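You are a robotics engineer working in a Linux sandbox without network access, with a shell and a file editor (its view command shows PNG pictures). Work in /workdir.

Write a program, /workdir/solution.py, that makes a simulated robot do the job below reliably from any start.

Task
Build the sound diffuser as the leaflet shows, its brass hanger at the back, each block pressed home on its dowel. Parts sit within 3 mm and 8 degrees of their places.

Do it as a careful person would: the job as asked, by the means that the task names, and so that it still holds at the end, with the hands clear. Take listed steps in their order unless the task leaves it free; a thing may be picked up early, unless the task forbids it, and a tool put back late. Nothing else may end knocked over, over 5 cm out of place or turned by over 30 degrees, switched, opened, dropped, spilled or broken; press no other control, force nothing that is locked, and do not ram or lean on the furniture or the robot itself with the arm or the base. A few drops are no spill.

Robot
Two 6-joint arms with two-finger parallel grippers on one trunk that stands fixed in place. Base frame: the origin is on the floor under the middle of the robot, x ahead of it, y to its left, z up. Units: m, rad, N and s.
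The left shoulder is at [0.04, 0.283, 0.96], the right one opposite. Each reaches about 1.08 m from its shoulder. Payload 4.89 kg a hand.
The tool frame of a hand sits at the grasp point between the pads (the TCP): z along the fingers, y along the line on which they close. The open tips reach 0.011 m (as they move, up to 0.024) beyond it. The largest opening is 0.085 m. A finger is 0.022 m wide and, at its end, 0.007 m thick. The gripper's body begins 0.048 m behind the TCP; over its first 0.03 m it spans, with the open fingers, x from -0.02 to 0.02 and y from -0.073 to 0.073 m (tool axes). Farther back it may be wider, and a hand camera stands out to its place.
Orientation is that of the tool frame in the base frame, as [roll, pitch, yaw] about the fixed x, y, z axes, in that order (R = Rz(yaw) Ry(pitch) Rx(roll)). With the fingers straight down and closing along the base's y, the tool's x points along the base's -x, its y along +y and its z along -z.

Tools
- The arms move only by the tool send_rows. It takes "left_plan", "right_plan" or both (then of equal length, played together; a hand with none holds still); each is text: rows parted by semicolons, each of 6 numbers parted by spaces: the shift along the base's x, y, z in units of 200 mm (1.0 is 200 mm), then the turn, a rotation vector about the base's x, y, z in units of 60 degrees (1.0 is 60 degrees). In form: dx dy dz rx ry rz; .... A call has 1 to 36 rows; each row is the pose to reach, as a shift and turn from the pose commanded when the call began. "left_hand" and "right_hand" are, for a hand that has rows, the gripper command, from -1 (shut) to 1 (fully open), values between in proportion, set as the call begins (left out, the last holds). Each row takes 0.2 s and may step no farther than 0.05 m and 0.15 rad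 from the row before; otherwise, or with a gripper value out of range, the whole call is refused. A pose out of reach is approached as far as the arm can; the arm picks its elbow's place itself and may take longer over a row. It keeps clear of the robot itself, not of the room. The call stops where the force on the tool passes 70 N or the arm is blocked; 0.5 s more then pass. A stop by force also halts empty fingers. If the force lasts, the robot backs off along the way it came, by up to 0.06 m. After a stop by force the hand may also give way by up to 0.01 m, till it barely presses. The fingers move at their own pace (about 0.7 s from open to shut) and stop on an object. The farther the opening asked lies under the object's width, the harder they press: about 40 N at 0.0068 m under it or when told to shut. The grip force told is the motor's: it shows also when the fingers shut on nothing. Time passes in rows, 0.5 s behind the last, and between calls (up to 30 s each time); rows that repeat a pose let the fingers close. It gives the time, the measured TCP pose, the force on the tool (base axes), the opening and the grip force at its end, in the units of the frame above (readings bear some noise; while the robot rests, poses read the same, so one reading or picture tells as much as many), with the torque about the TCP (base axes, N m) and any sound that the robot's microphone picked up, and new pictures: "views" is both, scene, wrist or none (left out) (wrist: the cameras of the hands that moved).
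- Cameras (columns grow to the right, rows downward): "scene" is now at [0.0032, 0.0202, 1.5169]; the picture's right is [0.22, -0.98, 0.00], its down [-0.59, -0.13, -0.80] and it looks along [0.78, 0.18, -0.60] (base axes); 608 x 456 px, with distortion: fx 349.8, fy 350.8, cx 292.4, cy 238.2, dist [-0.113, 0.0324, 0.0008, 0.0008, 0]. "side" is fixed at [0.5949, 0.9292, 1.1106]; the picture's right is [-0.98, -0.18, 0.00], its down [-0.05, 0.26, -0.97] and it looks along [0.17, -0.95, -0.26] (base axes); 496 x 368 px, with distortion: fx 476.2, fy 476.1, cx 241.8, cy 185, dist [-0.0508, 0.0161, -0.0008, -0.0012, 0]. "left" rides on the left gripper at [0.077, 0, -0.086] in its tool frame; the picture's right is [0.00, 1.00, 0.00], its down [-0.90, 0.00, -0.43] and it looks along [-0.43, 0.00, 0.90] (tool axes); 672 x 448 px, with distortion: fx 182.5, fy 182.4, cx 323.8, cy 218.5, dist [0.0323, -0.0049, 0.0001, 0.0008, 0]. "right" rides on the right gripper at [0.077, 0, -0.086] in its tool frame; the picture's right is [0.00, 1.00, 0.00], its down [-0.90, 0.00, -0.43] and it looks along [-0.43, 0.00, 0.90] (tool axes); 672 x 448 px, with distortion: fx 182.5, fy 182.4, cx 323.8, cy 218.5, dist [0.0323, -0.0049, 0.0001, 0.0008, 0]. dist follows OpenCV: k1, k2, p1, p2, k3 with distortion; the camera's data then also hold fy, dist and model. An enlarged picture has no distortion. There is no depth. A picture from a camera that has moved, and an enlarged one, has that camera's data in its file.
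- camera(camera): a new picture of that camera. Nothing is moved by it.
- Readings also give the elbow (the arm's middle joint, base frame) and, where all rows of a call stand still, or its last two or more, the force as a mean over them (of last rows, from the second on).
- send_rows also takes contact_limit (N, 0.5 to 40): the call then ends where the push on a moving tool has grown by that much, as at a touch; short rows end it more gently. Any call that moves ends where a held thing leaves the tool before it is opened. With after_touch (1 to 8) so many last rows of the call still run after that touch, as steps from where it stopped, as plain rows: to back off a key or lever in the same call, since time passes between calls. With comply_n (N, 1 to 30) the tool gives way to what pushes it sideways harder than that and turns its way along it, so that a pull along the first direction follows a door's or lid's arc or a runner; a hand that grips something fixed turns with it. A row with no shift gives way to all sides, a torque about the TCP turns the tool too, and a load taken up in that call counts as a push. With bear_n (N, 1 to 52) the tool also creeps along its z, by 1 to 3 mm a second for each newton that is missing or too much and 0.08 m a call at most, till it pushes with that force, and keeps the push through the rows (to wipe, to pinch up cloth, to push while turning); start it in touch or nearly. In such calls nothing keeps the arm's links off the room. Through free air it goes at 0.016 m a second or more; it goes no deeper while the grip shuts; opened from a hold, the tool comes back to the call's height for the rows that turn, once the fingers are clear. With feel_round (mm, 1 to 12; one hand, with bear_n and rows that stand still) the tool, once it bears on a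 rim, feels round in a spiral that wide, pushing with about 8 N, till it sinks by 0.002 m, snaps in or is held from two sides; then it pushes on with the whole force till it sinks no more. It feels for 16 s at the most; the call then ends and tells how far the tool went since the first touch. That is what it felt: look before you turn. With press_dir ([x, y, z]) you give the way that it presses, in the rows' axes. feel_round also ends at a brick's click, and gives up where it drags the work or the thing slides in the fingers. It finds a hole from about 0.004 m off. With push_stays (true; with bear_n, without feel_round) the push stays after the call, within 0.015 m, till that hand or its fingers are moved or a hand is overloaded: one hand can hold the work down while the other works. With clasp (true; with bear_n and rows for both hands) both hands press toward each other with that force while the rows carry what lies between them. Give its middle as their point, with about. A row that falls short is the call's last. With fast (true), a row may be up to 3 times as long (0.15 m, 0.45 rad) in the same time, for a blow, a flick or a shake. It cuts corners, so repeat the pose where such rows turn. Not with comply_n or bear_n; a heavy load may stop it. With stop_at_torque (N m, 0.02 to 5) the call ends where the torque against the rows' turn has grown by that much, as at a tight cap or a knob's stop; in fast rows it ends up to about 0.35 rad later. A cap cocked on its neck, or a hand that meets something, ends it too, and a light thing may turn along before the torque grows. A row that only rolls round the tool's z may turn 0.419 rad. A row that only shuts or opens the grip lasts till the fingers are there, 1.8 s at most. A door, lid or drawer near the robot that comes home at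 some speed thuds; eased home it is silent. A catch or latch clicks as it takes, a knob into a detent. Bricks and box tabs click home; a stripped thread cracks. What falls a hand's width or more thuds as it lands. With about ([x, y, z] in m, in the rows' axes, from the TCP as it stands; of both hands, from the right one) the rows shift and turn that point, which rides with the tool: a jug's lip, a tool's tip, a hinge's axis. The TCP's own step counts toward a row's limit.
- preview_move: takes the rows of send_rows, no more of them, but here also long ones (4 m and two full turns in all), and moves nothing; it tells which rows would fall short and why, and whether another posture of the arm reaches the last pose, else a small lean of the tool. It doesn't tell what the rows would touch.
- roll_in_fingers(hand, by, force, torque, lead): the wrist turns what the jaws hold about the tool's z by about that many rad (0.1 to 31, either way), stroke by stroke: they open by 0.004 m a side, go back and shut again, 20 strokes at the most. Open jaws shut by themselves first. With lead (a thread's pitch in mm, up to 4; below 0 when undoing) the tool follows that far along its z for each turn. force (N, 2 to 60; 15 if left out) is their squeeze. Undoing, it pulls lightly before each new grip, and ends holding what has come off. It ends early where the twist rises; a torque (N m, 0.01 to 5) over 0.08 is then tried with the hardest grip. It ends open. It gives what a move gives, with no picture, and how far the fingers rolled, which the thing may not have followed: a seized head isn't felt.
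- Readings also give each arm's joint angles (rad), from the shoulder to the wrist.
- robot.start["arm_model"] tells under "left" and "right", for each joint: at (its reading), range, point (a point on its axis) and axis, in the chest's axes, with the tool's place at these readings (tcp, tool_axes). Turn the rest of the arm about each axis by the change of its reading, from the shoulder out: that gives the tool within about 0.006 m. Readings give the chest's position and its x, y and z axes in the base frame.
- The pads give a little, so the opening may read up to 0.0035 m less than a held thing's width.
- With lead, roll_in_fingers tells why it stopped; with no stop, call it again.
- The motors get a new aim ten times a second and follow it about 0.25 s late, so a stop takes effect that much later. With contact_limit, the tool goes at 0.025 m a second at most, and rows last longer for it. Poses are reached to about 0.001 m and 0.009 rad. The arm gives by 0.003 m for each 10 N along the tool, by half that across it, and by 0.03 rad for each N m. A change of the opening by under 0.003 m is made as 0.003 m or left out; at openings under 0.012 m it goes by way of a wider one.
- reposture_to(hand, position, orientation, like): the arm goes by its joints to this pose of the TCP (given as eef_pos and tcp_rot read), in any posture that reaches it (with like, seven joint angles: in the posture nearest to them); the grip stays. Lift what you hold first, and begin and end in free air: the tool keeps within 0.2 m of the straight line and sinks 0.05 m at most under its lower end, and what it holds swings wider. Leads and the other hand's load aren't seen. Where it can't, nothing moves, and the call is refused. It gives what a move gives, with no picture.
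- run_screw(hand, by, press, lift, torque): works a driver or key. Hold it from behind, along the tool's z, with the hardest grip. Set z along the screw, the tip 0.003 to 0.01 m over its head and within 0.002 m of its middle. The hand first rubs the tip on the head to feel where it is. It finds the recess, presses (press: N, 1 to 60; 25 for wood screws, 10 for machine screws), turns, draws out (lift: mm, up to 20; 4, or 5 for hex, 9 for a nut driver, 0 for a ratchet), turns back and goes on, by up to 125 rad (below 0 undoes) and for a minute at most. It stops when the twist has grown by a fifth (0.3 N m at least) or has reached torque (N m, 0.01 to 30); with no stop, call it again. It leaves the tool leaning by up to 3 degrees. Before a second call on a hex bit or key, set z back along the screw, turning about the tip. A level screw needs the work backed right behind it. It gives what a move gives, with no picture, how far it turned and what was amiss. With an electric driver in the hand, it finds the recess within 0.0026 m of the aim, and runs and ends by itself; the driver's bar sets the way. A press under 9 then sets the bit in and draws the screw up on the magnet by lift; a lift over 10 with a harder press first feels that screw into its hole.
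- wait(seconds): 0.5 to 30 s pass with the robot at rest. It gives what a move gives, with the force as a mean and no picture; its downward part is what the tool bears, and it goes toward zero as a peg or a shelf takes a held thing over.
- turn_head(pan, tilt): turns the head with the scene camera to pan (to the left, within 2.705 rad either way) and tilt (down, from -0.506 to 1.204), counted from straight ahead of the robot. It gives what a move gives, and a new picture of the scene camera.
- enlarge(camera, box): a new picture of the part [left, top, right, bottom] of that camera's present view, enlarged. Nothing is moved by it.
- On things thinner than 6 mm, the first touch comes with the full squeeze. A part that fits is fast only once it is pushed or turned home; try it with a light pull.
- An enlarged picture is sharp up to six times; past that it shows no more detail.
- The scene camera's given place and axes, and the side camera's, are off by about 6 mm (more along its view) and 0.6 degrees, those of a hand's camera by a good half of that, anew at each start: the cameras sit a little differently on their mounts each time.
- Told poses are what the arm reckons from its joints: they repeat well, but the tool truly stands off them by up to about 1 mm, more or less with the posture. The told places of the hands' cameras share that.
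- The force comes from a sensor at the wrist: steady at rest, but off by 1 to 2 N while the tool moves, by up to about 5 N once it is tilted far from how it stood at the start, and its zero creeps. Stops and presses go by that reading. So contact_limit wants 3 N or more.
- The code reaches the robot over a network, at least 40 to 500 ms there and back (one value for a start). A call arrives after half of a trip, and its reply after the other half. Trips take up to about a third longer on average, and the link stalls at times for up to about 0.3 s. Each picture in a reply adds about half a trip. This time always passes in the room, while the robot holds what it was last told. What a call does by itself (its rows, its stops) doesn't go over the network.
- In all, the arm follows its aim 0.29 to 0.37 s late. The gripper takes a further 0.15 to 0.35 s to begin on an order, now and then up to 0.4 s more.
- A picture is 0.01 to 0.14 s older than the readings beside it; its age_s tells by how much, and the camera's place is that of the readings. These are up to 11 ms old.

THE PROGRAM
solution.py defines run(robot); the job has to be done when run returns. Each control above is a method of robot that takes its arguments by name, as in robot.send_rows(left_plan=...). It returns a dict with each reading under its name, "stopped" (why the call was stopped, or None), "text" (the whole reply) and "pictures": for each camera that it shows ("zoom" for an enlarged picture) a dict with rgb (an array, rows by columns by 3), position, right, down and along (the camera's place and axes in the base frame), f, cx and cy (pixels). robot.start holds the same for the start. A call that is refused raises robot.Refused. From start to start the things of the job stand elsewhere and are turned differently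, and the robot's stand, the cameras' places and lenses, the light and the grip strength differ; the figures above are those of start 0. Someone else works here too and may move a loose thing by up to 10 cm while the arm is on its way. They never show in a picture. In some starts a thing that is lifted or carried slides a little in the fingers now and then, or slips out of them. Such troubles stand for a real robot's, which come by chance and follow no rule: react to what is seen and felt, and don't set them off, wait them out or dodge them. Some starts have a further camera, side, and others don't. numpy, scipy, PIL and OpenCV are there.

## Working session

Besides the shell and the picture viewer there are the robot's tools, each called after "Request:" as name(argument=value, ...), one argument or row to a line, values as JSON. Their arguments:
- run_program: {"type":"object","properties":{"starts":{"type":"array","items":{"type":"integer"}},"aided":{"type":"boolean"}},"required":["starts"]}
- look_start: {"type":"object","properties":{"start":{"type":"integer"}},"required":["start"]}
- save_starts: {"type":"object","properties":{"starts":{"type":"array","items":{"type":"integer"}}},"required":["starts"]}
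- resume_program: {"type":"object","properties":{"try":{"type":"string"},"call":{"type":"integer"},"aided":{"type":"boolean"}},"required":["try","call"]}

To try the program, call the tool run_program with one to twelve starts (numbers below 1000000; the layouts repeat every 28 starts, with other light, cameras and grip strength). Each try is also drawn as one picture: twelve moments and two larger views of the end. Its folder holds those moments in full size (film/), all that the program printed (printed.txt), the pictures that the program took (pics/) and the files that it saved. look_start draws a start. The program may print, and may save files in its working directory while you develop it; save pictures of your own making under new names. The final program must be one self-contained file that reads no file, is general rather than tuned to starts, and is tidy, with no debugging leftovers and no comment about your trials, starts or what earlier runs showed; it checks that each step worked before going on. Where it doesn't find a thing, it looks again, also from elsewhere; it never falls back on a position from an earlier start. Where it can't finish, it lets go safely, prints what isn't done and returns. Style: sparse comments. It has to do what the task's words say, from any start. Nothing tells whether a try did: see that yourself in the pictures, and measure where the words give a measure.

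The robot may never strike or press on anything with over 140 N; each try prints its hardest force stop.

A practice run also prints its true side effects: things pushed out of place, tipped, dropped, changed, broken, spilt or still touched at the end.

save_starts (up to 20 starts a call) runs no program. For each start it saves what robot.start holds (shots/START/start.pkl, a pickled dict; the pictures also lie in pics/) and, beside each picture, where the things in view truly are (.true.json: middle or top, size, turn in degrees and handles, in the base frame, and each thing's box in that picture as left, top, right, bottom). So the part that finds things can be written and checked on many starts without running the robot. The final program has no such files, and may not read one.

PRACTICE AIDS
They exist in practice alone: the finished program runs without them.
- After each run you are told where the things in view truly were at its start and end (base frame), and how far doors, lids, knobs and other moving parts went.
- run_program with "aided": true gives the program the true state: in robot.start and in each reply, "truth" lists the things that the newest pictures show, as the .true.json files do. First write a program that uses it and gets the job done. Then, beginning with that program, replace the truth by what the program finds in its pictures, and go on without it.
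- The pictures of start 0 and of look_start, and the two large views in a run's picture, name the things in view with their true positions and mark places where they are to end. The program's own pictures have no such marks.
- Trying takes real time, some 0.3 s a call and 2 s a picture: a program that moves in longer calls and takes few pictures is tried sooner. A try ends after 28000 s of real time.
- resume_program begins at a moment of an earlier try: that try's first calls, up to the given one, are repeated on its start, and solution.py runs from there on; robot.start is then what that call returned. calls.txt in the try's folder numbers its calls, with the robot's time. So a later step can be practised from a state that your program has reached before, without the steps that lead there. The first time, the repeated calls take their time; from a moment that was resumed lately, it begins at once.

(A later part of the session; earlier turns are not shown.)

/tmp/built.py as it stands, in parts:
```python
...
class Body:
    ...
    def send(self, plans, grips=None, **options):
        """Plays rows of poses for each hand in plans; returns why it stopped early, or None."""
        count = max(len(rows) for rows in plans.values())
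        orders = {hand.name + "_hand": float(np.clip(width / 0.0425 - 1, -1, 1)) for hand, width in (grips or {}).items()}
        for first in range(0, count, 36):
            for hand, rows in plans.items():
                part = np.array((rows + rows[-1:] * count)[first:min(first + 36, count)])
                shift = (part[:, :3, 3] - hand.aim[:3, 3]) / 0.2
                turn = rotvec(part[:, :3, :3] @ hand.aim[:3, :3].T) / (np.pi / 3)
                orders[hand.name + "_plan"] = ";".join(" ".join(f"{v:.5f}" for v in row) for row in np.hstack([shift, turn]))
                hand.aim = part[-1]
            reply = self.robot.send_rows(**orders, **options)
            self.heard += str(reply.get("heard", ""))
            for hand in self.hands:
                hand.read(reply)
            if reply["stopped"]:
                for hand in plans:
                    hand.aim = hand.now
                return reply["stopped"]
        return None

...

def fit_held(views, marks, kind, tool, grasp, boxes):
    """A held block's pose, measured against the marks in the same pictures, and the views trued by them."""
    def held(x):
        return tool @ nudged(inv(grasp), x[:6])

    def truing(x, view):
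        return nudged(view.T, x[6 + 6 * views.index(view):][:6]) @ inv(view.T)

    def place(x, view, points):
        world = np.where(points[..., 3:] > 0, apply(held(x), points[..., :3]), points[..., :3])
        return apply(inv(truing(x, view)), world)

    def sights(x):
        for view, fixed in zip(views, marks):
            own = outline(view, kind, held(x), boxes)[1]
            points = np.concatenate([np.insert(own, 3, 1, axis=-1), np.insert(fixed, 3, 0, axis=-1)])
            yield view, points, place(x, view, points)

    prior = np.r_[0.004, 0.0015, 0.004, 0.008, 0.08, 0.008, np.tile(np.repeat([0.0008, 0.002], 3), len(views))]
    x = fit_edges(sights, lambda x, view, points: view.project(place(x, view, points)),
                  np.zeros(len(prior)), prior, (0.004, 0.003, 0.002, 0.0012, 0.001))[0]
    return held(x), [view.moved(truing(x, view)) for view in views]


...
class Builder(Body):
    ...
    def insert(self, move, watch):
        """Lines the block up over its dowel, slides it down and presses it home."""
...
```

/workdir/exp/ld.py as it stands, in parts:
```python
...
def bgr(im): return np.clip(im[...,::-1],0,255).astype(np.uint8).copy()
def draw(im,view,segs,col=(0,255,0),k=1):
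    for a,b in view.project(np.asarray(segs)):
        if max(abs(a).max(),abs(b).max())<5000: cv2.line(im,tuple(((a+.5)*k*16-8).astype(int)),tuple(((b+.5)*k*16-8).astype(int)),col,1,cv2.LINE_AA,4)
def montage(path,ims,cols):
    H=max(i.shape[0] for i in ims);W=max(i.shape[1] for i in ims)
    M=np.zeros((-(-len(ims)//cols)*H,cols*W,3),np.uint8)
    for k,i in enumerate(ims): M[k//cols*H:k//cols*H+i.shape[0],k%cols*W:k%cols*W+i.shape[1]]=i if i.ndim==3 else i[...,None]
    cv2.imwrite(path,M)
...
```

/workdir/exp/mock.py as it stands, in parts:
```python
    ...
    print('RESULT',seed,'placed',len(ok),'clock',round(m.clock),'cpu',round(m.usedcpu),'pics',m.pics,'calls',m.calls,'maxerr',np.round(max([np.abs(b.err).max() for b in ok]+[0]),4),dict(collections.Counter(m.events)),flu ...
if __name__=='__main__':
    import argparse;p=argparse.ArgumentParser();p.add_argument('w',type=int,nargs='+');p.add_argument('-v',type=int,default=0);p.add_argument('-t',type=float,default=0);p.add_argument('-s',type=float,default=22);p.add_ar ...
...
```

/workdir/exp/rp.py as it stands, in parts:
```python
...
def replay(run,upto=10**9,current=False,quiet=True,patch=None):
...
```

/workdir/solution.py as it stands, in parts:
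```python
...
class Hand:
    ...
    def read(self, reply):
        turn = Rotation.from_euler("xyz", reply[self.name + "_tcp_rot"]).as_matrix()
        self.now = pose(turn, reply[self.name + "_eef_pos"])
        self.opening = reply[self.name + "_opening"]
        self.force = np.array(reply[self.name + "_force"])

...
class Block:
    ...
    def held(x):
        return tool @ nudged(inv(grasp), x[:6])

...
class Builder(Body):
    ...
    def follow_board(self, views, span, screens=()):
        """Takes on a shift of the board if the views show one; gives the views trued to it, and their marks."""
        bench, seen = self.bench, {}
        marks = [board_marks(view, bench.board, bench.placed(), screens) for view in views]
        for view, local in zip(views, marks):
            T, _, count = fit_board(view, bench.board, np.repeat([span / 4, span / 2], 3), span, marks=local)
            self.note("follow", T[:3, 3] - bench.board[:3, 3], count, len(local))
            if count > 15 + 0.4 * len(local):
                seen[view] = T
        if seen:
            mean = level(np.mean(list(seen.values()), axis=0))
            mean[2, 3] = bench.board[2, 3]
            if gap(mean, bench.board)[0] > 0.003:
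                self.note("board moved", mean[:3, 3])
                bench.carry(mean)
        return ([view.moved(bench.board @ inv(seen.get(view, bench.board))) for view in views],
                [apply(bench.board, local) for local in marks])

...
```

Request:
run_program(
  starts=[0,5,13,18],
)

```text
start 0: the program ran to its end; ended at 592 s after 275 calls; force stops 0; side effects: none; picture: runs/012_start0/film.png
truly, at the start (base frame, m): diffuser block middle [0.662, -0.028, 0.764], turned 132.0 degrees; diffuser block middle [0.871, -0.125, 0.799], turned -92.0 degrees; diffuser block middle [0.734, 0.032, 0.769], turned 82.0 degrees; diffuser block middle [0.802, -0.125, 0.789], turned -90.0 degrees; diffuser block middle [0.737, -0.16, 0.773], turned 93.0 degrees; diffuser block middle [0.841, -0.266, 0.773], turned -48.0 degrees; diffuser block middle [0.733, 0.33, 0.769], turned -92.0 degrees; diffuser block middle [0.871, 0.225, 0.799], turned -88.0 degrees; diffuser block middle [0.802, 0.225, 0.779], turned -87.0 degrees; diffuser block middle [0.871, 0.295, 0.799], turned -93.0 degrees; diffuser block middle [0.721, 0.194, 0.769], turned 147.0 degrees; diffuser block middle [0.802, -0.195, 0.789], turned -92.0 degrees; diffuser block middle [0.659, -0.205, 0.764], turned 129.0 degrees; diffuser block middle [0.653, 0.285, 0.76], turned 34.0 degrees; diffuser block middle [0.802, 0.295, 0.789], turned -91.0 degrees; diffuser block middle [0.871, -0.195, 0.799], turned -93.0 degrees
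truly, at the end (base frame, m): diffuser block middle [0.91, 0.049, 0.797], turned 180.0 degrees; diffuser block middle [0.95, 0.009, 0.817], turned -90.0 degrees; diffuser block middle [0.95, -0.031, 0.787], turned 90.0 degrees; diffuser block middle [0.95, 0.049, 0.807], turned -90.0 degrees; diffuser block middle [0.951, 0.089, 0.797], turned 180.0 degrees; diffuser block middle [0.911, 0.089, 0.807], turned 180.0 degrees; diffuser block middle [0.83, 0.05, 0.787], turned -90.0 degrees; diffuser block middle [0.87, -0.031, 0.817], turned -90.0 degrees; diffuser block middle [0.831, 0.13, 0.797], turned -90.0 degrees; diffuser block middle [0.951, 0.129, 0.817], turned -180.0 degrees; diffuser block middle [0.91, 0.009, 0.787], turned 91.0 degrees; diffuser block middle [0.91, -0.031, 0.807], turned -90.0 degrees; diffuser block middle [0.83, -0.03, 0.797], turned 179.0 degrees; diffuser block middle [0.911, 0.129, 0.787], turned -90.0 degrees; diffuser block middle [0.871, 0.129, 0.807], turned -90.0 degrees; diffuser block middle [0.87, 0.049, 0.817], turned 0.0 degrees
): the force on the tool changed by as much as was asked; the commanded pose now lies on the row's line, as far along as the tool got snap
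    #254 539.7 1 {'right_hand': 0.13} right p[0.8657, 0.0506, 0.8631] F[0.1, -0.2, 0.5] o0.048 None 
#254  540 MOVE brown at [0.8707 0.2251 0.7995] z[-0.01 -0.01  1.  ] c14.9 left slot 14 cost 3.3 | lean  23 head    4 cam und -> lean  23 head    0 cam und
  #256  544 pick [0.7781] [0.8889] [21.] [ 0.002  -0.0001 -0.0004] [-0.0166  0.0258 -0.0078]
    #257 547.7 4 {'contact_limit': 8} left p[0.8693, 0.2249, 0.8478] F[-0.2, 0.2, 0.2] o0.048 None 
    #258 550.0 1 {'left_hand': -1.0} left p[0.8693, 0.225, 0.8478] F[0.0, 0.2, 0.9] o0.0381 None 
  #261  553 follow [ 0.0012 -0.0006  0.0002] 253.7894 274
  #261  553 follow [ 0.0009  0.0002 -0.    ] 237.6914 272
  #261  553 held 0.6714 [ 0.0016  0.0008 -0.0016] [ 0.0033 -0.0125 -0.0003]
    #262 558.8 6 {'contact_limit': 12} left p[0.8684, -0.0303, 0.8668] F[0.3, 0.1, 2.3] o0.0381 None 
    #263 561.2 9 {'contact_limit': 25} left p[0.8679, -0.0304, 0.8651] F[-0.5, 0.5, 2.7] o0.0381 stopped in row 9 (left hand): the force on the tool changed by as much as was asked; the commanded pose now lies on the row's line, as far along as the tool got snap
    #264 562.7 1 {'left_hand': 0.13} left p[0.8682, -0.0306, 0.8641] F[-0.1, 0.4, 0.1] o0.048 None 
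#264  563 MOVE brown at [0.8936 0.3871 0.7708] z[ 0.33  0.94 -0.  ] c2.2 left slot 16 cost 7.9 | lean  15 head -111 cam top -> lean  75 head    0 cam und
  #266  567 pick [0.7236] [0.8] [12.] [-0.0023  0.0006  0.0016] [ 0.0015 -0.0018  0.0003]
    #267 570.6 4 {'contact_limit': 8} left p[0.9047, 0.4252, 0.7826] F[0.8, 0.7, -0.2] o0.048 None 
    #268 572.7 1 {'left_hand': -1.0} left p[0.9047, 0.425, 0.7825] F[1.0, 0.7, 0.4] o0.0381 None 
  #271  578 follow [ 0.0006 -0.0008  0.0004] 156.0 175
  #271  578 follow [ 0.0008  0.0001 -0.0006] 230.7672 257
  #271  578 held 0.7692 [-0.0002 -0.0001 -0.0019] [ 0.0073 -0.0019 -0.0104]
    #272 584.3 7 {'contact_limit': 12} left p[0.8211, 0.0892, 0.8578] F[-1.3, 1.9, 5.2] o0.0381 None 
    #273 586.6 9 {'contact_limit': 25} left p[0.8211, 0.0896, 0.8557] F[-1.4, 2.0, 5.4] o0.0381 stopped in row 8 (left hand): the force on the tool changed by as much as was asked; the commanded pose now lies on the row's line, as far along as the tool got snap
    #274 588.0 1 {'left_hand': 0.13} left p[0.8214, 0.0896, 0.8551] F[-1.3, 1.8, 2.4] o0.048 None 
Done: all blocks are pressed home.
clock 592.0 cpu 41.53991288

start 5: the program ran to its end; ended at 603 s after 298 calls; force stops 0; side effects: none; picture: runs/012_start5/film.png
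truly, at the start (base frame, m): diffuser block middle [0.753, -0.132, 0.773], turned 121.0 degrees; diffuser block middle [0.871, -0.225, 0.799], turned -92.0 degrees; diffuser block middle [0.718, -0.016, 0.769], turned -37.0 degrees; diffuser block middle [0.802, -0.225, 0.789], turned -90.0 degrees; diffuser block middle [0.696, -0.2, 0.77], turned 180.0 degrees; diffuser block middle [0.802, -0.365, 0.789], turned -89.0 degrees; diffuser block middle [0.68, 0.222, 0.76], turned 129.0 degrees; diffuser block middle [0.871, 0.125, 0.799], turned -88.0 degrees; diffuser block middle [0.802, 0.125, 0.779], turned -87.0 degrees; diffuser block middle [0.871, 0.195, 0.799], turned -93.0 degrees; diffuser block middle [0.733, 0.09, 0.769], turned -90.0 degrees; diffuser block middle [0.82, -0.307, 0.773], turned -33.0 degrees; diffuser block middle [0.659, -0.261, 0.764], turned 165.0 degrees; diffuser block middle [0.694, 0.154, 0.765], turned 6.0 degrees; diffuser block middle [0.802, 0.195, 0.789], turned -91.0 degrees; diffuser block middle [0.879, -0.289, 0.773], turned 151.0 degrees
truly, at the end (base frame, m): diffuser block middle [0.95, -0.01, 0.797], turned 180.0 degrees; diffuser block middle [0.87, -0.13, 0.817], turned -90.0 degrees; diffuser block middle [0.95, -0.13, 0.787], turned 0.0 degrees; diffuser block middle [0.91, -0.13, 0.807], turned 0.0 degrees; diffuser block middle [0.83, -0.13, 0.797], turned 180.0 degrees; diffuser block middle [0.91, -0.01, 0.807], turned 0.0 degrees; diffuser block middle [0.87, -0.01, 0.787], turned 90.0 degrees; diffuser block middle [0.95, 0.03, 0.817], turned -90.0 degrees; diffuser block middle [0.83, 0.03, 0.797], turned -90.0 degrees; diffuser block middle [0.87, -0.05, 0.817], turned -90.0 degrees; diffuser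 block middle [0.91, -0.09, 0.787], turned -90.0 degrees; diffuser block middle [0.83, -0.09, 0.807], turned -180.0 degrees; diffuser block middle [0.87, -0.09, 0.797], turned -180.0 degrees; diffuser block middle [0.91, 0.03, 0.787], turned -90.0 degrees; diffuser block middle [0.87, 0.03, 0.807], turned -90.0 degrees; diffuser block middle [0.95, -0.09, 0.817], turned -90.0 degrees
n the tool changed by as much as was asked; the commanded pose now lies on the row's line, as far along as the tool got snap
    #277 556.1 1 {'left_hand': 0.13} left p[0.8646, -0.0506, 0.8627] F[1.0, -0.3, 0.4] o0.0481 None 
#277  556 MOVE brown at [ 0.8723 -0.2254  0.7988] z[-0.01 -0.01  1.  ] c24.0 right slot 14 cost 2.6 | lean   1 head   30 cam und -> lean   0 head    0 cam und
  #279  561 pick [0.8182] [0.8868] [21.] [-0.0002 -0.001  -0.0008] [-0.0079  0.0106  0.0042]
    #280 564.0 4 {'contact_limit': 8} right p[0.8721, -0.2264, 0.8439] F[-0.3, 0.4, 0.9] o0.0481 None 
    #281 566.1 1 {'right_hand': -1.0} right p[0.8721, -0.2264, 0.8439] F[-0.4, 0.5, 1.5] o0.038 None 
  #284  569 follow [-0.0002 -0.0011  0.0002] 204.0 215
  #284  569 follow [-0.0007  0.0004 -0.0003] 149.9198 163
  #284  569 held 0.7722 [ 0.0001  0.0011 -0.0009] [-0.0089 -0.0013 -0.0088]
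    #285 573.6 6 {'contact_limit': 12} right p[0.8706, -0.1305, 0.863] F[-0.9, 0.1, 2.5] o0.038 None 
    #286 575.8 9 {'contact_limit': 25} right p[0.8708, -0.1304, 0.8616] F[-2.1, 0.0, 2.8] o0.038 stopped in row 8 (right hand): the force on the tool changed by as much as was asked; the commanded pose now lies on the row's line, as far along as the tool got snap
    #287 577.0 1 {'right_hand': 0.13} right p[0.8708, -0.1304, 0.8606] F[-0.4, 0.2, 0.7] o0.0481 None 
#287  577 MOVE brown at [0.8709 0.2659 0.7991] z[-0. -0.  1.] c23.4 left slot 16 cost 3.7 | lean  23 head    3 cam und -> lean  23 head    0 cam und
  #289  581 pick [0.8183] [0.8848] [21.] [ 0.0008  0.0002 -0.0007] [-0.0031  0.0007  0.0046]
    #290 584.1 4 {'contact_limit': 8} left p[0.8677, 0.2658, 0.8467] F[0.7, -0.5, 0.7] o0.0481 None 
    #291 586.1 1 {'left_hand': -1.0} left p[0.8677, 0.2658, 0.8468] F[0.3, -0.6, 0.8] o0.038 None 
  #294  590 follow [-0.001   0.0008 -0.0002] 261.6956 283
  #294  590 follow [-0.0002 -0.0015 -0.0001] 143.8933 152
  #294  590 held 0.7639 [-0.0006  0.0002 -0.0014] [ 0.0148 -0.001  -0.0104]
    #295 595.2 7 {'contact_limit': 12} left p[0.826, -0.0112, 0.8654] F[0.8, 0.6, 3.5] o0.038 None 
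    #296 597.5 9 {'contact_limit': 25} left p[0.8266, -0.0108, 0.8639] F[0.1, 0.5, 2.3] o0.038 stopped in row 9 (left hand): the force on the tool changed by as much as was asked; the commanded pose now lies on the row's line, as far along as the tool got snap
    #297 598.8 1 {'left_hand': 0.13} left p[0.8265, -0.0117, 0.863] F[0.9, -0.2, 0.5] o0.0481 None 
Done: all blocks are pressed home.
clock 603.4 cpu 47.216247976

start 13: the program ran to its end; ended at 865 s after 391 calls; force stops 0; side effects: none; picture: runs/012_start13/film.png
truly, at the start (base frame, m): diffuser block middle [0.713, 0.068, 0.764], turned -147.0 degrees; diffuser block middle [0.978, 0.002, 0.773], turned -2.0 degrees; diffuser block middle [0.762, 0.183, 0.769], turned 84.0 degrees; diffuser block middle [0.856, 0.0, 0.773], turned 178.0 degrees; diffuser block middle [0.783, 0.01, 0.779], turned -91.0 degrees; diffuser block middle [0.805, -0.163, 0.773], turned -12.0 degrees; diffuser block middle [0.703, 0.454, 0.76], turned 133.0 degrees; diffuser block middle [0.921, 0.325, 0.799], turned -88.0 degrees; diffuser block middle [0.837, 0.301, 0.773], turned 172.0 degrees; diffuser block middle [0.921, 0.395, 0.799], turned -93.0 degrees; diffuser block middle [0.783, 0.29, 0.769], turned -90.0 degrees; diffuser block middle [0.868, -0.103, 0.773], turned 156.0 degrees; diffuser block middle [0.783, -0.06, 0.779], turned -93.0 degrees; diffuser block middle [0.778, 0.368, 0.769], turned 92.0 degrees; diffuser block middle [0.861, 0.365, 0.773], turned 48.0 degrees; diffuser block middle [0.965, -0.118, 0.773], turned 119.0 degrees
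truly, at the end (base frame, m): diffuser block middle [0.881, 0.069, 0.797], turned 90.0 degrees; diffuser block middle [1.001, 0.109, 0.817], turned 180.0 degrees; diffuser block middle [0.961, 0.229, 0.787], turned 90.0 degrees; diffuser block middle [0.961, 0.189, 0.807], turned -180.0 degrees; diffuser block middle [1.001, 0.189, 0.797], turned -90.0 degrees; diffuser block middle [1.001, 0.149, 0.807], turned -180.0 degrees; diffuser block middle [0.961, 0.109, 0.787], turned 90.0 degrees; diffuser block middle [0.921, 0.149, 0.817], turned -90.0 degrees; diffuser block middle [0.881, 0.229, 0.797], turned -180.0 degrees; diffuser block middle [1.001, 0.229, 0.817], turned -180.0 degrees; diffuser block middle [0.921, 0.189, 0.787], turned -89.0 degrees; diffuser block middle [0.961, 0.069, 0.807], turned -180.0 degrees; diffuser block middle [0.961, 0.149, 0.797], turned -90.0 degrees; diffuser block middle [0.881, 0.149, 0.787], turned 91.0 degrees; diffuser block middle [0.921, 0.229, 0.807], turned 180.0 degrees; diffuser block middle [0.881, 0.189, 0.817], turned -179.0 degrees
 9 (left hand): the force on the tool changed by as much as was asked; the commanded pose now lies on the row's line, as far along as the tool got snap
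    #369 802.4 1 {'left_hand': 0.13} left p[0.9192, 0.1493, 0.8599] F[-0.8, -1.4, 2.2] o0.048 None 
#369  802 MOVE brown at [0.9348 0.4862 0.7694] z[-0.99 -0.11 -0.02] c35.5 left slot 14 cost 7.4 | lean  39 head    7 cam und -> lean  52 head    0 cam top
  #371  806 pick [0.6762] [0.4174] [21.] [0.0033 0.0001 0.0004] [-0.0237  0.0247  0.0133]
    #372 809.1 4 {'contact_limit': 8} left p[0.8925, 0.4809, 0.7838] F[-1.2, -1.4, 2.3] o0.048 None 
    #373 811.1 1 {'left_hand': -1.0} left p[0.8926, 0.481, 0.784] F[-1.1, -1.5, 3.7] o0.038 None 
  #376  819 follow [-0.002  -0.0005 -0.0024] 72.4156 82
  #376  819 follow [0.0021 0.0014 0.0029] 238.0 264
  #376  819 held 0.7476 [ 0.0012  0.0008 -0.0007] [-0.0025 -0.0065  0.0075]
    #377 823.5 6 {'contact_limit': 12} left p[0.9082, 0.0687, 0.8605] F[-2.8, -1.0, 6.3] o0.038 None 
    #378 825.9 9 {'contact_limit': 25} left p[0.9084, 0.0693, 0.8583] F[-2.7, -0.8, 5.5] o0.038 stopped in row 9 (left hand): the force on the tool changed by as much as was asked; the commanded pose now lies on the row's line, as far along as the tool got snap
    #379 827.3 1 {'left_hand': 0.13} left p[0.9083, 0.0693, 0.858] F[-2.7, -1.9, 3.3] o0.048 None 
#379  827 MOVE brown at [ 0.9648 -0.118   0.776 ] z[-0.51  0.86  0.01] c8.0 left slot 16 cost 12.5 | lean  37 head  -62 cam top -> lean  52 head    0 cam und
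  #382  839 pick [0.4442] [0.8] [12.] [-0.0013 -0.0005 -0.0017] [ 0.0148  0.0105 -0.0016]
    #383 841.8 4 {'contact_limit': 8} left p[0.9404, -0.0791, 0.7855] F[-0.8, -1.2, 2.6] o0.048 None 
    #384 843.8 1 {'left_hand': -1.0} left p[0.9404, -0.0788, 0.7858] F[-1.7, -0.9, 2.5] o0.038 None 
  #387  850 follow [-0.0004 -0.0009 -0.0002] 259.0 291
  #387  850 follow [0.0024 0.0004 0.003 ] 202.0 233
  #387  850 held 0.732 [-0.0014 -0.0002  0.0031] [0.0103 0.0155 0.0058]
    #388 855.6 7 {'contact_limit': 12} left p[0.8678, 0.1884, 0.8635] F[-2.9, -0.8, 6.4] o0.038 None 
    #389 858.0 9 {'contact_limit': 25} left p[0.867, 0.1892, 0.8609] F[-4.9, -1.6, 4.6] o0.038 stopped in row 9 (left hand): the force on the tool changed by as much as was asked; the commanded pose now lies on the row's line, as far along as the tool got snap
    #390 859.3 1 {'left_hand': 0.13} left p[0.8675, 0.1879, 0.8609] F[-2.7, -1.8, 3.8] o0.048 None 
Done: all blocks are pressed home.
clock 865.1 cpu 70.778441965

start 18: the program ran to its end; ended at 626 s after 284 calls; force stops 0; side effects: none; picture: runs/012_start18/film.png
truly, at the start (base frame, m): diffuser block middle [0.783, -0.12, 0.779], turned -86.0 degrees; diffuser block middle [0.967, -0.216, 0.773], turned -118.0 degrees; diffuser block middle [0.783, -0.05, 0.769], turned -90.0 degrees; diffuser block middle [0.88, -0.235, 0.773], turned -68.0 degrees; diffuser block middle [0.707, -0.22, 0.764], turned -88.0 degrees; diffuser block middle [0.852, -0.365, 0.789], turned -89.0 degrees; diffuser block middle [0.704, 0.318, 0.76], turned 51.0 degrees; diffuser block middle [0.932, 0.105, 0.773], turned 35.0 degrees; diffuser block middle [0.852, 0.125, 0.779], turned -87.0 degrees; diffuser block middle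 [0.921, 0.195, 0.799], turned -93.0 degrees; diffuser block middle [0.783, 0.09, 0.769], turned -90.0 degrees; diffuser block middle [0.852, -0.311, 0.773], turned -26.0 degrees; diffuser block middle [0.783, -0.26, 0.779], turned -93.0 degrees; diffuser block middle [0.71, 0.091, 0.76], turned 177.0 degrees; diffuser block middle [0.852, 0.195, 0.789], turned -91.0 degrees; diffuser block middle [0.907, -0.339, 0.773], turned 65.0 degrees
truly, at the end (base frame, m): diffuser block middle [1.0, -0.01, 0.797], turned 0.0 degrees; diffuser block middle [1.0, -0.09, 0.817], turned 180.0 degrees; diffuser block middle [1.0, -0.13, 0.787], turned -90.0 degrees; diffuser block middle [0.96, -0.13, 0.807], turned 180.0 degrees; diffuser block middle [0.88, -0.13, 0.797], turned -180.0 degrees; diffuser block middle [1.0, -0.05, 0.807], turned -90.0 degrees; diffuser block middle [0.96, 0.03, 0.787], turned 0.0 degrees; diffuser block middle [1.0, 0.03, 0.817], turned -179.0 degrees; diffuser block middle [0.88, 0.03, 0.797], turned -90.0 degrees; diffuser block middle [0.92, -0.05, 0.817], turned -90.0 degrees; diffuser block middle [0.92, -0.01, 0.787], turned -90.0 degrees; diffuser block middle [0.88, -0.09, 0.807], turned 180.0 degrees; diffuser block middle [0.92, -0.09, 0.797], turned -91.0 degrees; diffuser block middle [0.96, -0.09, 0.787], turned 90.0 degrees; diffuser block middle [0.96, -0.01, 0.807], turned -90.0 degrees; diffuser block middle [0.92, -0.13, 0.817], turned 180.0 degrees
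orce on the tool changed by as much as was asked; the commanded pose now lies on the row's line, as far along as the tool got snap
    #263 571.4 1 {'left_hand': 0.13} left p[0.9153, -0.0494, 0.8631] F[-0.6, -0.9, 2.1] o0.0479 None 
#263  571 MOVE brown at [ 0.7815 -0.2046  0.7719] z[-0.  1.  0.] c4.0 right slot 14 cost 6.3 | lean  52 head  -90 cam top -> lean  38 head    0 cam und
  #265  577 pick [0.783] [0.8889] [21.] [-0.0001 -0.0015 -0.0004] [-0.0033  0.0056 -0.0009]
    #266 580.1 4 {'contact_limit': 8} right p[0.7808, -0.1579, 0.7788] F[0.1, -0.2, -0.9] o0.0479 None 
    #267 582.3 1 {'right_hand': -1.0} right p[0.7807, -0.1578, 0.7788] F[0.2, 0.2, -0.9] o0.0381 None 
  #270  588 follow [ 0.0002  0.0001 -0.    ] 250.6862 276
  #270  588 follow [ 0.0001 -0.0006  0.0003] 158.0 167
  #270  588 held 0.7382 [ 0.0018  0.0007 -0.001 ] [ 0.0006 -0.0046 -0.0028]
    #271 593.4 6 {'contact_limit': 12} right p[0.9138, -0.1292, 0.8659] F[2.4, 0.0, 2.9] o0.0381 None 
    #272 595.8 9 {'contact_limit': 25} right p[0.9139, -0.1296, 0.8641] F[2.0, -0.1, 2.0] o0.0381 stopped in row 9 (right hand): the force on the tool changed by as much as was asked; the commanded pose now lies on the row's line, as far along as the tool got snap
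    #273 597.2 1 {'right_hand': 0.13} right p[0.9135, -0.1292, 0.8631] F[1.8, 0.2, 0.0] o0.0479 None 
#273  597 MOVE brown at [0.9199 0.2656 0.7985] z[-0. -0.  1.] c9.7 left slot 16 cost 3.6 | lean  23 head    3 cam und -> lean  23 head    0 cam und
  #275  602 pick [0.826] [0.8848] [21.] [ 0.0016  0.0001 -0.0011] [-0.0019  0.0046  0.0118]
    #276 605.7 4 {'contact_limit': 8} left p[0.9179, 0.2655, 0.8457] F[-0.6, -1.3, 1.5] o0.0479 None 
    #277 607.9 1 {'left_hand': -1.0} left p[0.9178, 0.2655, 0.8458] F[-0.3, -0.9, 1.6] o0.0381 None 
  #280  611 follow [0.0001 0.0003 0.0007] 228.1927 284
  #280  611 follow [0.0007 0.0005 0.0002] 239.0 258
  #280  611 held 0.7331 [ 0.0013 -0.0001 -0.0012] [ 0.0113 -0.0039 -0.0014]
    #281 617.2 7 {'contact_limit': 12} left p[0.8765, -0.01, 0.865] F[-0.2, -1.0, 3.8] o0.0381 None 
    #282 619.6 9 {'contact_limit': 25} left p[0.8772, -0.0095, 0.8635] F[-1.3, -0.3, 4.1] o0.0381 stopped in row 9 (left hand): the force on the tool changed by as much as was asked; the commanded pose now lies on the row's line, as far along as the tool got snap
    #283 621.0 1 {'left_hand': 0.13} left p[0.8772, -0.0096, 0.8624] F[-0.5, -0.5, 1.2] o0.0479 None 
Done: all blocks are pressed home.
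clock 625.7 cpu 40.580753214
```

```bash
cd /workdir; cp solution.py /workdir/exp/good_012.py
cat > sum.sh <<'E'
#!/bin/bash
# anomalies of a run's starts: sum.sh 012
for d in /workdir/runs/$1_*; do echo "== $d"; python - $d/printed.txt <<'P'
import re,sys
L=open(sys.argv[1]).read().split('\n');picks=[];held=[];moves=0;regr=0;late=0
for i,l in enumerate(L):
    l=re.sub(r'stopped in row (\d+) \(\w+ hand\): the force on the tool changed.*?tool got',r'STOP\1',l)
    if ' MOVE ' in l: moves+=1;regr+='slot None' in l;last=l
    elif ' pick ' in l: picks.append([float(x) for x in re.findall(r'\[([-\d.]+)\]',l)[:3]])
    elif ' held ' in l: held.append(float(l.split('held')[1].split()[0]))
    show=not l.startswith(('#',' ')) and l or any(k in l for k in(' slid ','board moved',' known ')) or ("'contact_limit': 25" in l and 'snap' not in l) or ('stopped' in l) or ('thud' in l) or ("'contact_limit': 8" in l and 'STOP' in l) or ("'contact_limit': 12" in l and 'STOP' in l and 'snap' not in l and "'contact_limit': 25" not in L[i+1]) or ("'contact_limit': 33" in l or "'contact_limit': 40" in l)
    if show: print(l[:210])
print('moves',moves,'regrasps',regr,'pick edges',sorted(p[0] for p in picks)[:3],'colour',sorted(p[1] for p in picks)[:3],'held',sorted(held)[:4])
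P
done
E
chmod +x sum.sh; ./sum.sh 012; grep -h "RESULT\|Not done\|Trace" /tmp/ma.txt /tmp/mb.txt
```

```text
== /workdir/runs/012_start0
  #25   32 known [5 5 5 5] [5 5 5 5]
    #190 408.9 6 {'contact_limit': 12} left p[0.9446, 0.1302, 0.9144] F[-0.1, 1.0, 0.9] o0.0381 STOP5 
  #193  411 slid 0.7173 [ 0.0001  0.0002 -0.0001] [ 0.0014 -0.001   0.0014]
    #194 415.4 6 {'contact_limit': 12} left p[0.9447, 0.1299, 0.9144] F[0.0, 0.2, 1.2] o0.0381 STOP5 
    #198 421.4 6 {'contact_limit': 12} left p[0.9452, 0.1301, 0.9144] F[-0.1, 0.3, 1.8] o0.0381 STOP5 
  #201  423 slid 0.617 [-0.0002  0.0004  0.0001] [-0.0075 -0.0006  0.0006]
    #202 428.0 6 {'contact_limit': 12} left p[0.9442, 0.1307, 0.9142] F[-0.2, 0.7, 1.9] o0.0381 STOP5 
a brown block wouldn't go onto its dowel; looking again
  #224  466 known [0 0 0 0] [5 5 5 5]
Done: all blocks are pressed home.
clock 592.0 cpu 41.53991288
moves 21 regrasps 0 pick edges [0.6694, 0.6746, 0.7117] colour [0.8, 0.8, 0.8] held [0.6165, 0.6392, 0.6714, 0.6742]
== /workdir/runs/012_start13
  #25   32 known [5 5 5 5] [5 5 5 5]
  #37   69 board moved [0.9391 0.1487 0.77  ]
    #85 161.8 4 {'contact_limit': 8} left p[0.7787, 0.0106, 0.8194] F[-1.5, -1.5, 3.5] o0.048 STOP4 
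the fingers met something on their way down; looking again
  #104  192 known [0 1 0 1] [5 5 5 5]
  #131  264 board moved [0.9422 0.1486 0.77  ]
== /workdir/runs/012_start18
  #25   32 known [5 5 5 5] [5 5 5 5]
a red block is no longer where it was; looking again
  #51   86 known [1 0 0 0] [5 5 5 5]
    #247 536.8 6 {'contact_limit': 12} right p[0.9904, -0.0872, 0.9387] F[2.9, 0.5, 1.2] o0.0381 STOP3 
Done: all blocks are pressed home.
clock 625.7 cpu 40.580753214
moves 25 regrasps 4 pick edges [0.2619, 0.6911, 0.7017] colour [0.0, 0.8, 0.8] held [0.6569, 0.6584, 0.67, 0.6994]
== /workdir/runs/012_start5
  #25   30 known [5 5 5 5] [5 5 5 5]
  #87  164 slid 0.5923 [-0.0005 -0.0011  0.0001] [0.0101 0.0139 0.0027]
a natural block is no longer where it was; looking again
  #111  202 known [0 1 0 0] [5 5 5 5]
    #179 362.7 5 {'contact_limit': 12} right p[0.9088, -0.1308, 0.8596] F[-0.4, 0.1, -0.1] o0.038 STOP5 
RESULT 0 placed 20 clock 549 cpu 22 pics 90 calls 254 maxerr 0.0002 {}
RESULT 4 placed 20 clock 589 cpu 24 pics 81 calls 262 maxerr 0.0002 {}
RESULT 8 placed 20 clock 571 cpu 22 pics 81 calls 261 maxerr 0.0001 {}
RESULT 18 placed 20 clock 595 cpu 27 pics 82 calls 268 maxerr 0.0004 {}
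RESULT 22 placed 20 clock 595 cpu 26 pics 81 calls 266 maxerr 0.0002 {}
RESULT 25 placed 20 clock 562 cpu 29 pics 80 calls 250 maxerr 0.0003 {}
RESULT 100 placed 20 clock 557 cpu 24 pics 78 calls 245 maxerr 0.0002 {}
RESULT 101 placed 20 clock 576 cpu 24 pics 80 calls 254 maxerr 0.0003 {}
RESULT 102 placed 20 clock 614 cpu 29 pics 82 calls 264 maxerr 0.0002 {}
Not done: 4 blocks aren't placed, 0 weren't heard to snap home.
RESULT 103 placed 16 clock 627 cpu 41 pics 131 calls 300 maxerr 0.0003 {}
RESULT 104 placed 20 clock 612 cpu 27 pics 80 calls 261 maxerr 0.0009 {}
RESULT 105 placed 20 clock 596 cpu 29 pics 80 calls 255 maxerr 0.0003 {}
RESULT 0 placed 20 clock 563 cpu 31 pics 94 calls 260 maxerr 0.0002 {'slide': 2}
RESULT 4 placed 20 clock 680 cpu 38 pics 110 calls 309 maxerr 0.0002 {'moved': 1, 'slip out': 1, 'slide': 1}
RESULT 5 placed 20 clock 705 cpu 41 pics 121 calls 320 maxerr 0.0003 {'slip out': 2, 'slide': 1, 'moved': 1, 'COLLISION': 1}
RESULT 8 placed 20 clock 668 cpu 35 pics 112 calls 310 maxerr 0.0002 {'slide': 2, 'slip out': 2}
RESULT 13 placed 20 clock 769 cpu 38 pics 122 calls 335 maxerr 0.0002 {'slip out': 3}
RESULT 18 placed 20 clock 848 cpu 50 pics 155 calls 401 maxerr 0.0002 {'moved': 2, 'slip out': 2, 'slide': 2}
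RESULT 22 placed 20 clock 603 cpu 30 pics 85 calls 272 maxerr 0.0002 {'slide': 4}
RESULT 25 placed 20 clock 674 cpu 39 pics 103 calls 301 maxerr 0.0002 {'slide': 3, 'slip out': 1}
RESULT 100 placed 20 clock 573 cpu 30 pics 86 calls 257 maxerr 0.0002 {'slide': 4}
RESULT 101 placed 20 clock 582 cpu 27 pics 82 calls 257 maxerr 0.0002 {'slide': 1}
RESULT 102 placed 20 clock 621 cpu 32 pics 86 calls 270 maxerr 0.0006 {'slide': 2}
Not done: 4 blocks aren't placed, 0 weren't heard to snap home.
RESULT 103 placed 16 clock 646 cpu 42 pics 134 calls 310 maxerr 0.0007 {'slide': 1}Traceback (most recent call last):
  File "<stdin>", line 7, in <module>
ValueError: could not convert string to float: 'thing'
Traceback (most recent call last):
  File "<stdin>", line 7, in <module>
ValueError: could not convert string to float: 'thing'
```

View /workdir/runs/012_start13/film.png

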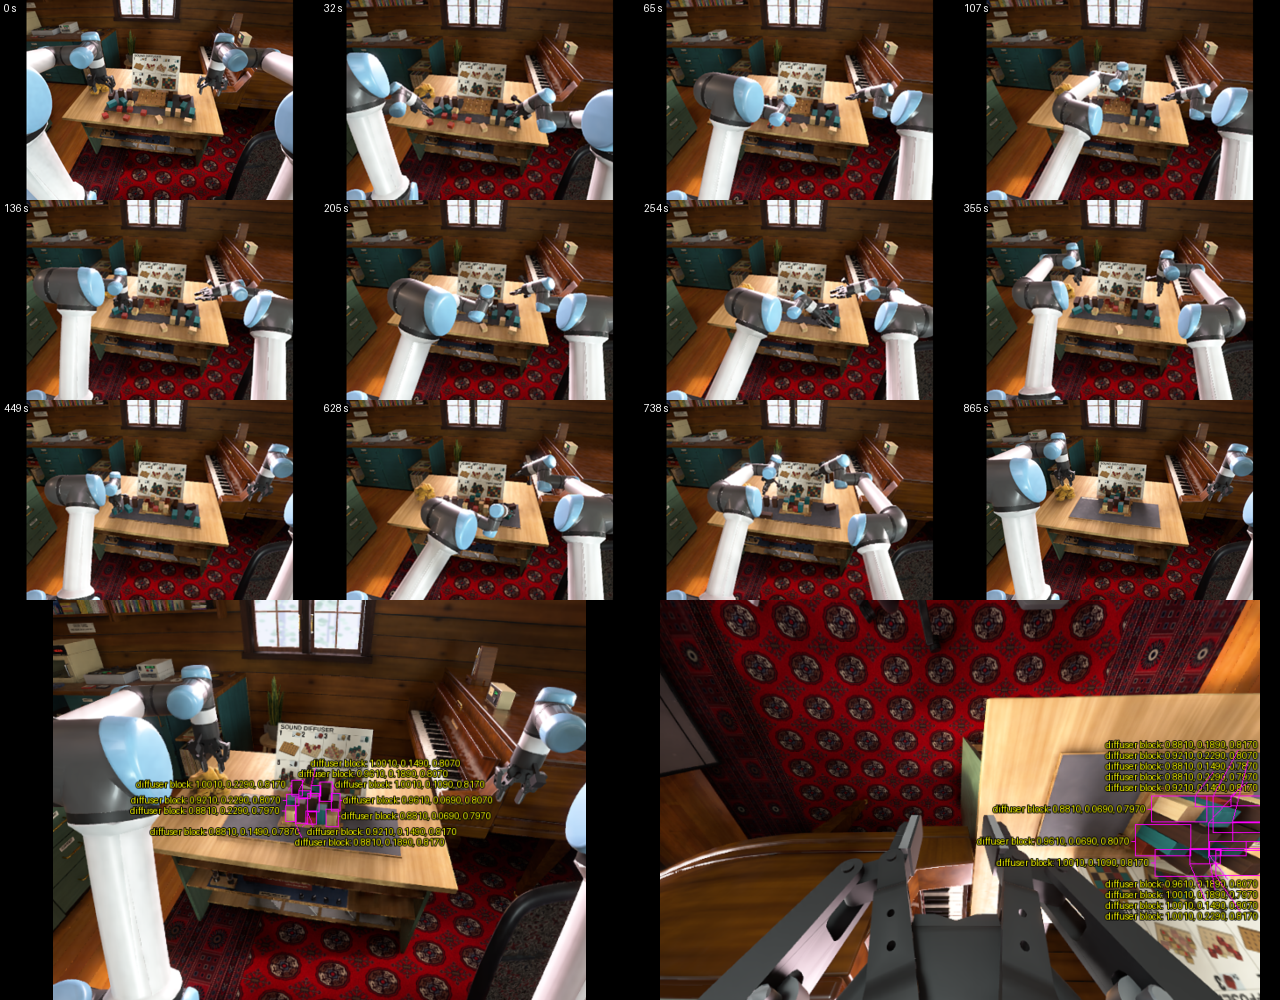

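```bash
cd /workdir; sed -i "s/    elif ' held ' in l: held/    elif re.search(r' held [-\\\\d]',l): held/" sum.sh; ./sum.sh 012 | sed -n '/start13/,/start18/p;/start5/,$p' | cut -c1-330
```

```text
== /workdir/runs/012_start13
  #25   32 known [5 5 5 5] [5 5 5 5]
  #37   69 board moved [0.9391 0.1487 0.77  ]
    #85 161.8 4 {'contact_limit': 8} left p[0.7787, 0.0106, 0.8194] F[-1.5, -1.5, 3.5] o0.048 STOP4 
the fingers met something on their way down; looking again
  #104  192 known [0 1 0 1] [5 5 5 5]
  #131  264 board moved [0.9422 0.1486 0.77  ]
    #139 288.0 28 {} left p[0.7429, 0.0878, 0.8573] F[-1.3, -1.5, 1.6] o0.0 right p[0.8816, 0.0042, 0.9086] F[-3.2, 0.0, 1.9] o0.0485 stopped in row 10 (left hand): the held thing left the tool; the commanded p
a move was stopped (stopped in row 10 (left hand): the held thing left the tool; the commanded pose is now the measured one); looking again
  #159  320 known [0 1 0 0] [5 5 5 5]
    #164 336.9 27 {} left p[0.7424, 0.1239, 0.8524] F[-1.5, -1.2, 3.0] o0.0112 right p[0.8818, 0.0034, 0.9082] F[-3.7, 0.1, 1.8] o0.0485 stopped in row 12 (left hand): the held thing left the tool; the commande
a move was stopped (stopped in row 12 (left hand): the held thing left the tool; the commanded pose is now the measured one); looking again
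  #184  369 known [0 1 0 0] [5 5 5 5]
  #193  398 slid 0.8342 [-0.0025 -0.0007  0.0052] [-0.0029 -0.0229 -0.0019]
    #216 453.3 13 {} left p[0.819, 0.4054, 0.8514] F[-0.2, -0.4, -0.4] o0.0 right p[0.7594, -0.4507, 1.0491] F[-0.2, 0.1, 0.5] o0.048 stopped in row 6 (left hand): the held thing left the tool; the commanded po
a move was stopped (stopped in row 6 (left hand): the held thing left the tool; the commanded pose is now the measured one); looking again
  #236  484 known [0 0 1 0] [5 5 5 5]
    #241 501.3 14 {} left p[0.795, 0.2355, 0.8592] F[-0.2, -0.7, -0.4] o0.0 right p[0.7031, -0.1129, 0.9331] F[-1.5, -0.4, 1.1] o0.048 stopped in row 10 (left hand): the held thing left the tool; the commanded 
a move was stopped (stopped in row 10 (left hand): the held thing left the tool; the commanded pose is now the measured one); looking again
  #261  533 known [0 0 1 0] [5 5 5 5]
Done: all blocks are pressed home.
clock 865.1 cpu 70.778441965
moves 29 regrasps 6 pick edges [0.4442, 0.646, 0.6723] colour [0.4174, 0.6477, 0.751] held [0.3067, 0.6848, 0.7134, 0.7316]
== /workdir/runs/012_start18
== /workdir/runs/012_start5
  #25   30 known [5 5 5 5] [5 5 5 5]
  #87  164 slid 0.5923 [-0.0005 -0.0011  0.0001] [0.0101 0.0139 0.0027]
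a natural block is no longer where it was; looking again
  #111  202 known [0 1 0 0] [5 5 5 5]
    #179 362.7 5 {'contact_limit': 12} right p[0.9088, -0.1308, 0.8596] F[-0.4, 0.1, -0.1] o0.038 STOP5 
    #207 421.9 25 {} left p[0.907, 0.1326, 0.9747] F[1.3, -0.3, 2.0] o0.0476 right p[0.7628, -0.3153, 0.9214] F[-0.6, -0.3, 1.4] o0.0 stopped in row 13 (right hand): the held thing left the tool; the commanded 
a move was stopped (stopped in row 13 (right hand): the held thing left the tool; the commanded pose is now the measured one); looking again
  #227  450 known [0 0 1 0] [5 5 5 5]
Done: all blocks are pressed home.
clock 603.4 cpu 47.216247976
moves 24 regrasps 2 pick edges [0.087, 0.6549, 0.7059] colour [0.6, 0.8, 0.8] held [0.5913, 0.6886, 0.6906, 0.695]
```

```bash
cd /workdir; sed 's/stopped in row \([0-9]*\) ([a-z]* hand): the force on the tool changed.*tool got/STOP\1/' runs/012_start0/printed.txt | grep -n "" | sed -n '/#182 /,/#236 /p' | cut -c1-200
```

```text
158:    #182 389.3 1 {'left_hand': 0.13} left p[0.8191, 0.0099, 0.8423] F[-1.3, 1.6, 2.2] o0.0477 None 
159:#182  389 MOVE brown at [0.8707 0.2954 0.8004] z[-0.02  0.    1.  ] c10.0 left slot 0 cost 5.5 | lean  23 head   85 cam top -> lean  23 head    0 cam top
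160:  #184  395 pick [0.6694] [0.8] [12.] [ 0.0023 -0.0026 -0.0021] [0.0077 0.002  0.0091]
161:    #185 398.2 4 {'contact_limit': 8} left p[0.872, 0.2883, 0.8466] F[-0.2, -0.1, 1.1] o0.0477 None 
162:    #186 400.3 1 {'left_hand': -1.0} left p[0.8719, 0.2883, 0.8468] F[-0.5, -0.1, 1.5] o0.0381 None 
163:  #189  405 follow [ 0.0007 -0.0029 -0.0001] 94.7222 111
164:  #189  405 follow [ 0.0005  0.0009 -0.0014] 152.8889 172
165:  #189  405 held 0.7106 [ 0.0008 -0.0025  0.0004] [0.0385 0.007  0.0067]
166:    #190 408.9 6 {'contact_limit': 12} left p[0.9446, 0.1302, 0.9144] F[-0.1, 1.0, 0.9] o0.0381 STOP5 
167:  #193  411 follow [ 0.0005 -0.003  -0.0001] 101.0789 115
168:  #193  411 follow [ 0.0006  0.0009 -0.0013] 153.8539 172
169:  #193  411 held 0.6392 [ 0.0002 -0.0011  0.0003] [-0.0247 -0.0097 -0.0173]
170:  #193  411 slid 0.7173 [ 0.0001  0.0002 -0.0001] [ 0.0014 -0.001   0.0014]
171:    #194 415.4 6 {'contact_limit': 12} left p[0.9447, 0.1299, 0.9144] F[0.0, 0.2, 1.2] o0.0381 STOP5 
172:  #197  417 follow [ 0.0005 -0.0027  0.    ] 101.7494 118
173:  #197  417 follow [ 0.0006  0.0009 -0.0014] 154.7859 172
174:  #197  417 held 0.7171 [-0.0001 -0.0001  0.0002] [ 0.0041 -0.0006  0.0012]
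175:    #198 421.4 6 {'contact_limit': 12} left p[0.9452, 0.1301, 0.9144] F[-0.1, 0.3, 1.8] o0.0381 STOP5 
176:  #201  423 follow [ 0.0008 -0.0027  0.0003] 103.7713 122
177:  #201  423 follow [ 0.0006  0.0008 -0.0013] 155.498 171
178:  #201  423 held 0.6165 [-0.0002  0.0004  0.0001] [-0.0074 -0.0005  0.0007]
179:  #201  423 slid 0.617 [-0.0002  0.0004  0.0001] [-0.0075 -0.0006  0.0006]
180:    #202 428.0 6 {'contact_limit': 12} left p[0.9442, 0.1307, 0.9142] F[-0.2, 0.7, 1.9] o0.0381 STOP5 
181:a brown block wouldn't go onto its dowel; looking again
182:    #204 433.7 2 {'contact_limit': 5} left p[0.73, 0.0389, 0.8477] F[-0.8, 0.5, 3.1] o0.0381 None 
183:    #205 434.9 1 {'left_hand': 0.13} left p[0.73, 0.0388, 0.8458] F[0.0, 0.6, 0.5] o0.048 None 
184:  #224  466 follow [-0.006   0.0002  0.0053] 52.0 53
185:  #224  466 follow [-0.0003 -0.0003  0.0008] 328.0 386
186:  #224  466 follow [-0.0054 -0.0011  0.0049] 49.0 53
187:  #224  466 follow [ 0.0012 -0.001   0.0005] 184.2701 207
188:  #224  466 follow [0.0006 0.0013 0.0004] 186.8593 201
189:  #224  466 follow [0. 0. 0.] 0 1
190:  #224  466 follow [0. 0. 0.] 0 2
191:  #224  466 follow [ 0.0053 -0.0009  0.0004] 25.6517 26
192:  #224  466 follow [0. 0. 0.] 0 11
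193:  #224  466 follow [0. 0. 0.] 0 0
194:  #224  466 follow [0. 0. 0.] 0 0
195:  #224  466 follow [-0.0001 -0.0016  0.0004] 291.5666 327
196:  #224  466 follow [ 0.0001  0.0011 -0.0002] 276.8334 302
197:  #224  466 known [0 0 0 0] [5 5 5 5]
198:#224  466 MOVE brown at [0.734  0.0375 0.7989] z[ 0.   -0.01  1.  ] c8.0 left slot 0 cost 4.3 | lean  30 head    1 cam und -> lean  30 head    0 cam und
199:  #226  473 pick [0.8044] [0.8106] [21.] [ 0.002  -0.0022  0.0001] [-0.0086  0.0059 -0.0038]
200:    #227 476.3 4 {'contact_limit': 8} left p[0.7306, 0.0353, 0.8476] F[-0.5, 0.3, 0.5] o0.048 None 
201:    #228 478.4 1 {'left_hand': -1.0} left p[0.7305, 0.0353, 0.8478] F[-0.3, 0.9, 0.3] o0.0381 None 
202:  #231  482 follow [ 0.0006 -0.0009  0.001 ] 156.0 161
203:  #231  482 follow [-0.0004  0.0016 -0.0017] 137.0 159
204:  #231  482 held 0.7646 [ 0.0015  0.0004 -0.0021] [-0.0002 -0.0131  0.0055]
205:    #232 487.1 6 {'contact_limit': 12} left p[0.9464, 0.1295, 0.8667] F[-0.5, 0.5, 3.6] o0.0381 None 
206:    #233 489.6 9 {'contact_limit': 25} left p[0.9464, 0.1295, 0.865] F[-2.7, 0.8, 2.8] o0.0381 STOP9 snap
207:    #234 491.0 1 {'left_hand': 0.13} left p[0.9465, 0.1296, 0.8641] F[-0.4, 0.3, 0.6] o0.048 None 
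208:#234  491 MOVE brown at [ 0.8711 -0.1235  0.7995] z[-0.01 -0.    1.  ] c16.0 left slot 3 cost 5.7 | lean  30 head   -2 cam und -> lean  30 head    0 cam und
209:  #236  496 pick [0.6746] [0.8889] [21.] [ 0.0014 -0.0018 -0.0005] [-0.0003  0.0206 -0.0024]
```

```bash
cd /workdir; cat > exp/held.py <<'E'
import sys;sys.path.insert(0,'/workdir/exp')
from rp import *
from ld import bgr,draw,montage
import cv2
def collect(run,upto=10**9):
    """every grasp measurement of a run: call number, inputs and outputs"""
    out=[]
    def patch(g):
        f=g['fit_held'];B=g['Builder'];mg=B.measure_grasp;fb=B.follow_board;cur={}
        def w(*a):
            r=f(*a);cur.setdefault('fit',(a,r));return r
        def follow(self,views,*a):
            cur.setdefault('views',views);return fb(self,views,*a)
        def m(self,hand,slot,*a):
            cur.clear();import copy
            cur.update(slot=slot,hand=hand.name,now=hand.now,grasp=hand.grasp,kind=hand.held.kind,board=self.bench.board,blocks=[copy.copy(b) for b in self.bench.blocks if b is not hand.held])
            r=mg(self,hand,slot,*a);cur.update(n=self.robot.n,after=hand.grasp);out.append(dict(cur));return r
        g['fit_held']=w;B.measure_grasp=m;B.follow_board=follow
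    b,g,L=replay(run,upto,patch=patch)
    for o in out:
        o['next']=[(k,{a:v for a,v in r.items() if a not in('pictures','text')}) for n,k,r in L[o['n']+1:o['n']+4] if n=='send_rows']
    return out,g
def overlay(g,item):
    (views,marks,kind,tool,grasp,boxes),(T,trued)=item['fit'];ims=[]
    for v,m in zip(trued,marks):
        im=bgr(255*(v.image/255)**.6)
        draw(im,v,m,(255,255,0));draw(im,v,g['outline'](v,kind,T,boxes)[2],(0,255,0));ims.append(im)
    return ims
if __name__=='__main__':
    ns=list(map(int,sys.argv[2:]))
    out,g=collect(sys.argv[1],max(ns)+1)
    montage('/workdir/pics/held.png',[i for o in out if o['n'] in ns for i in overlay(g,o)],2)
E
OMP_NUM_THREADS=1 python exp/held.py 012_start0 189 231
```

```text
(no output)
```

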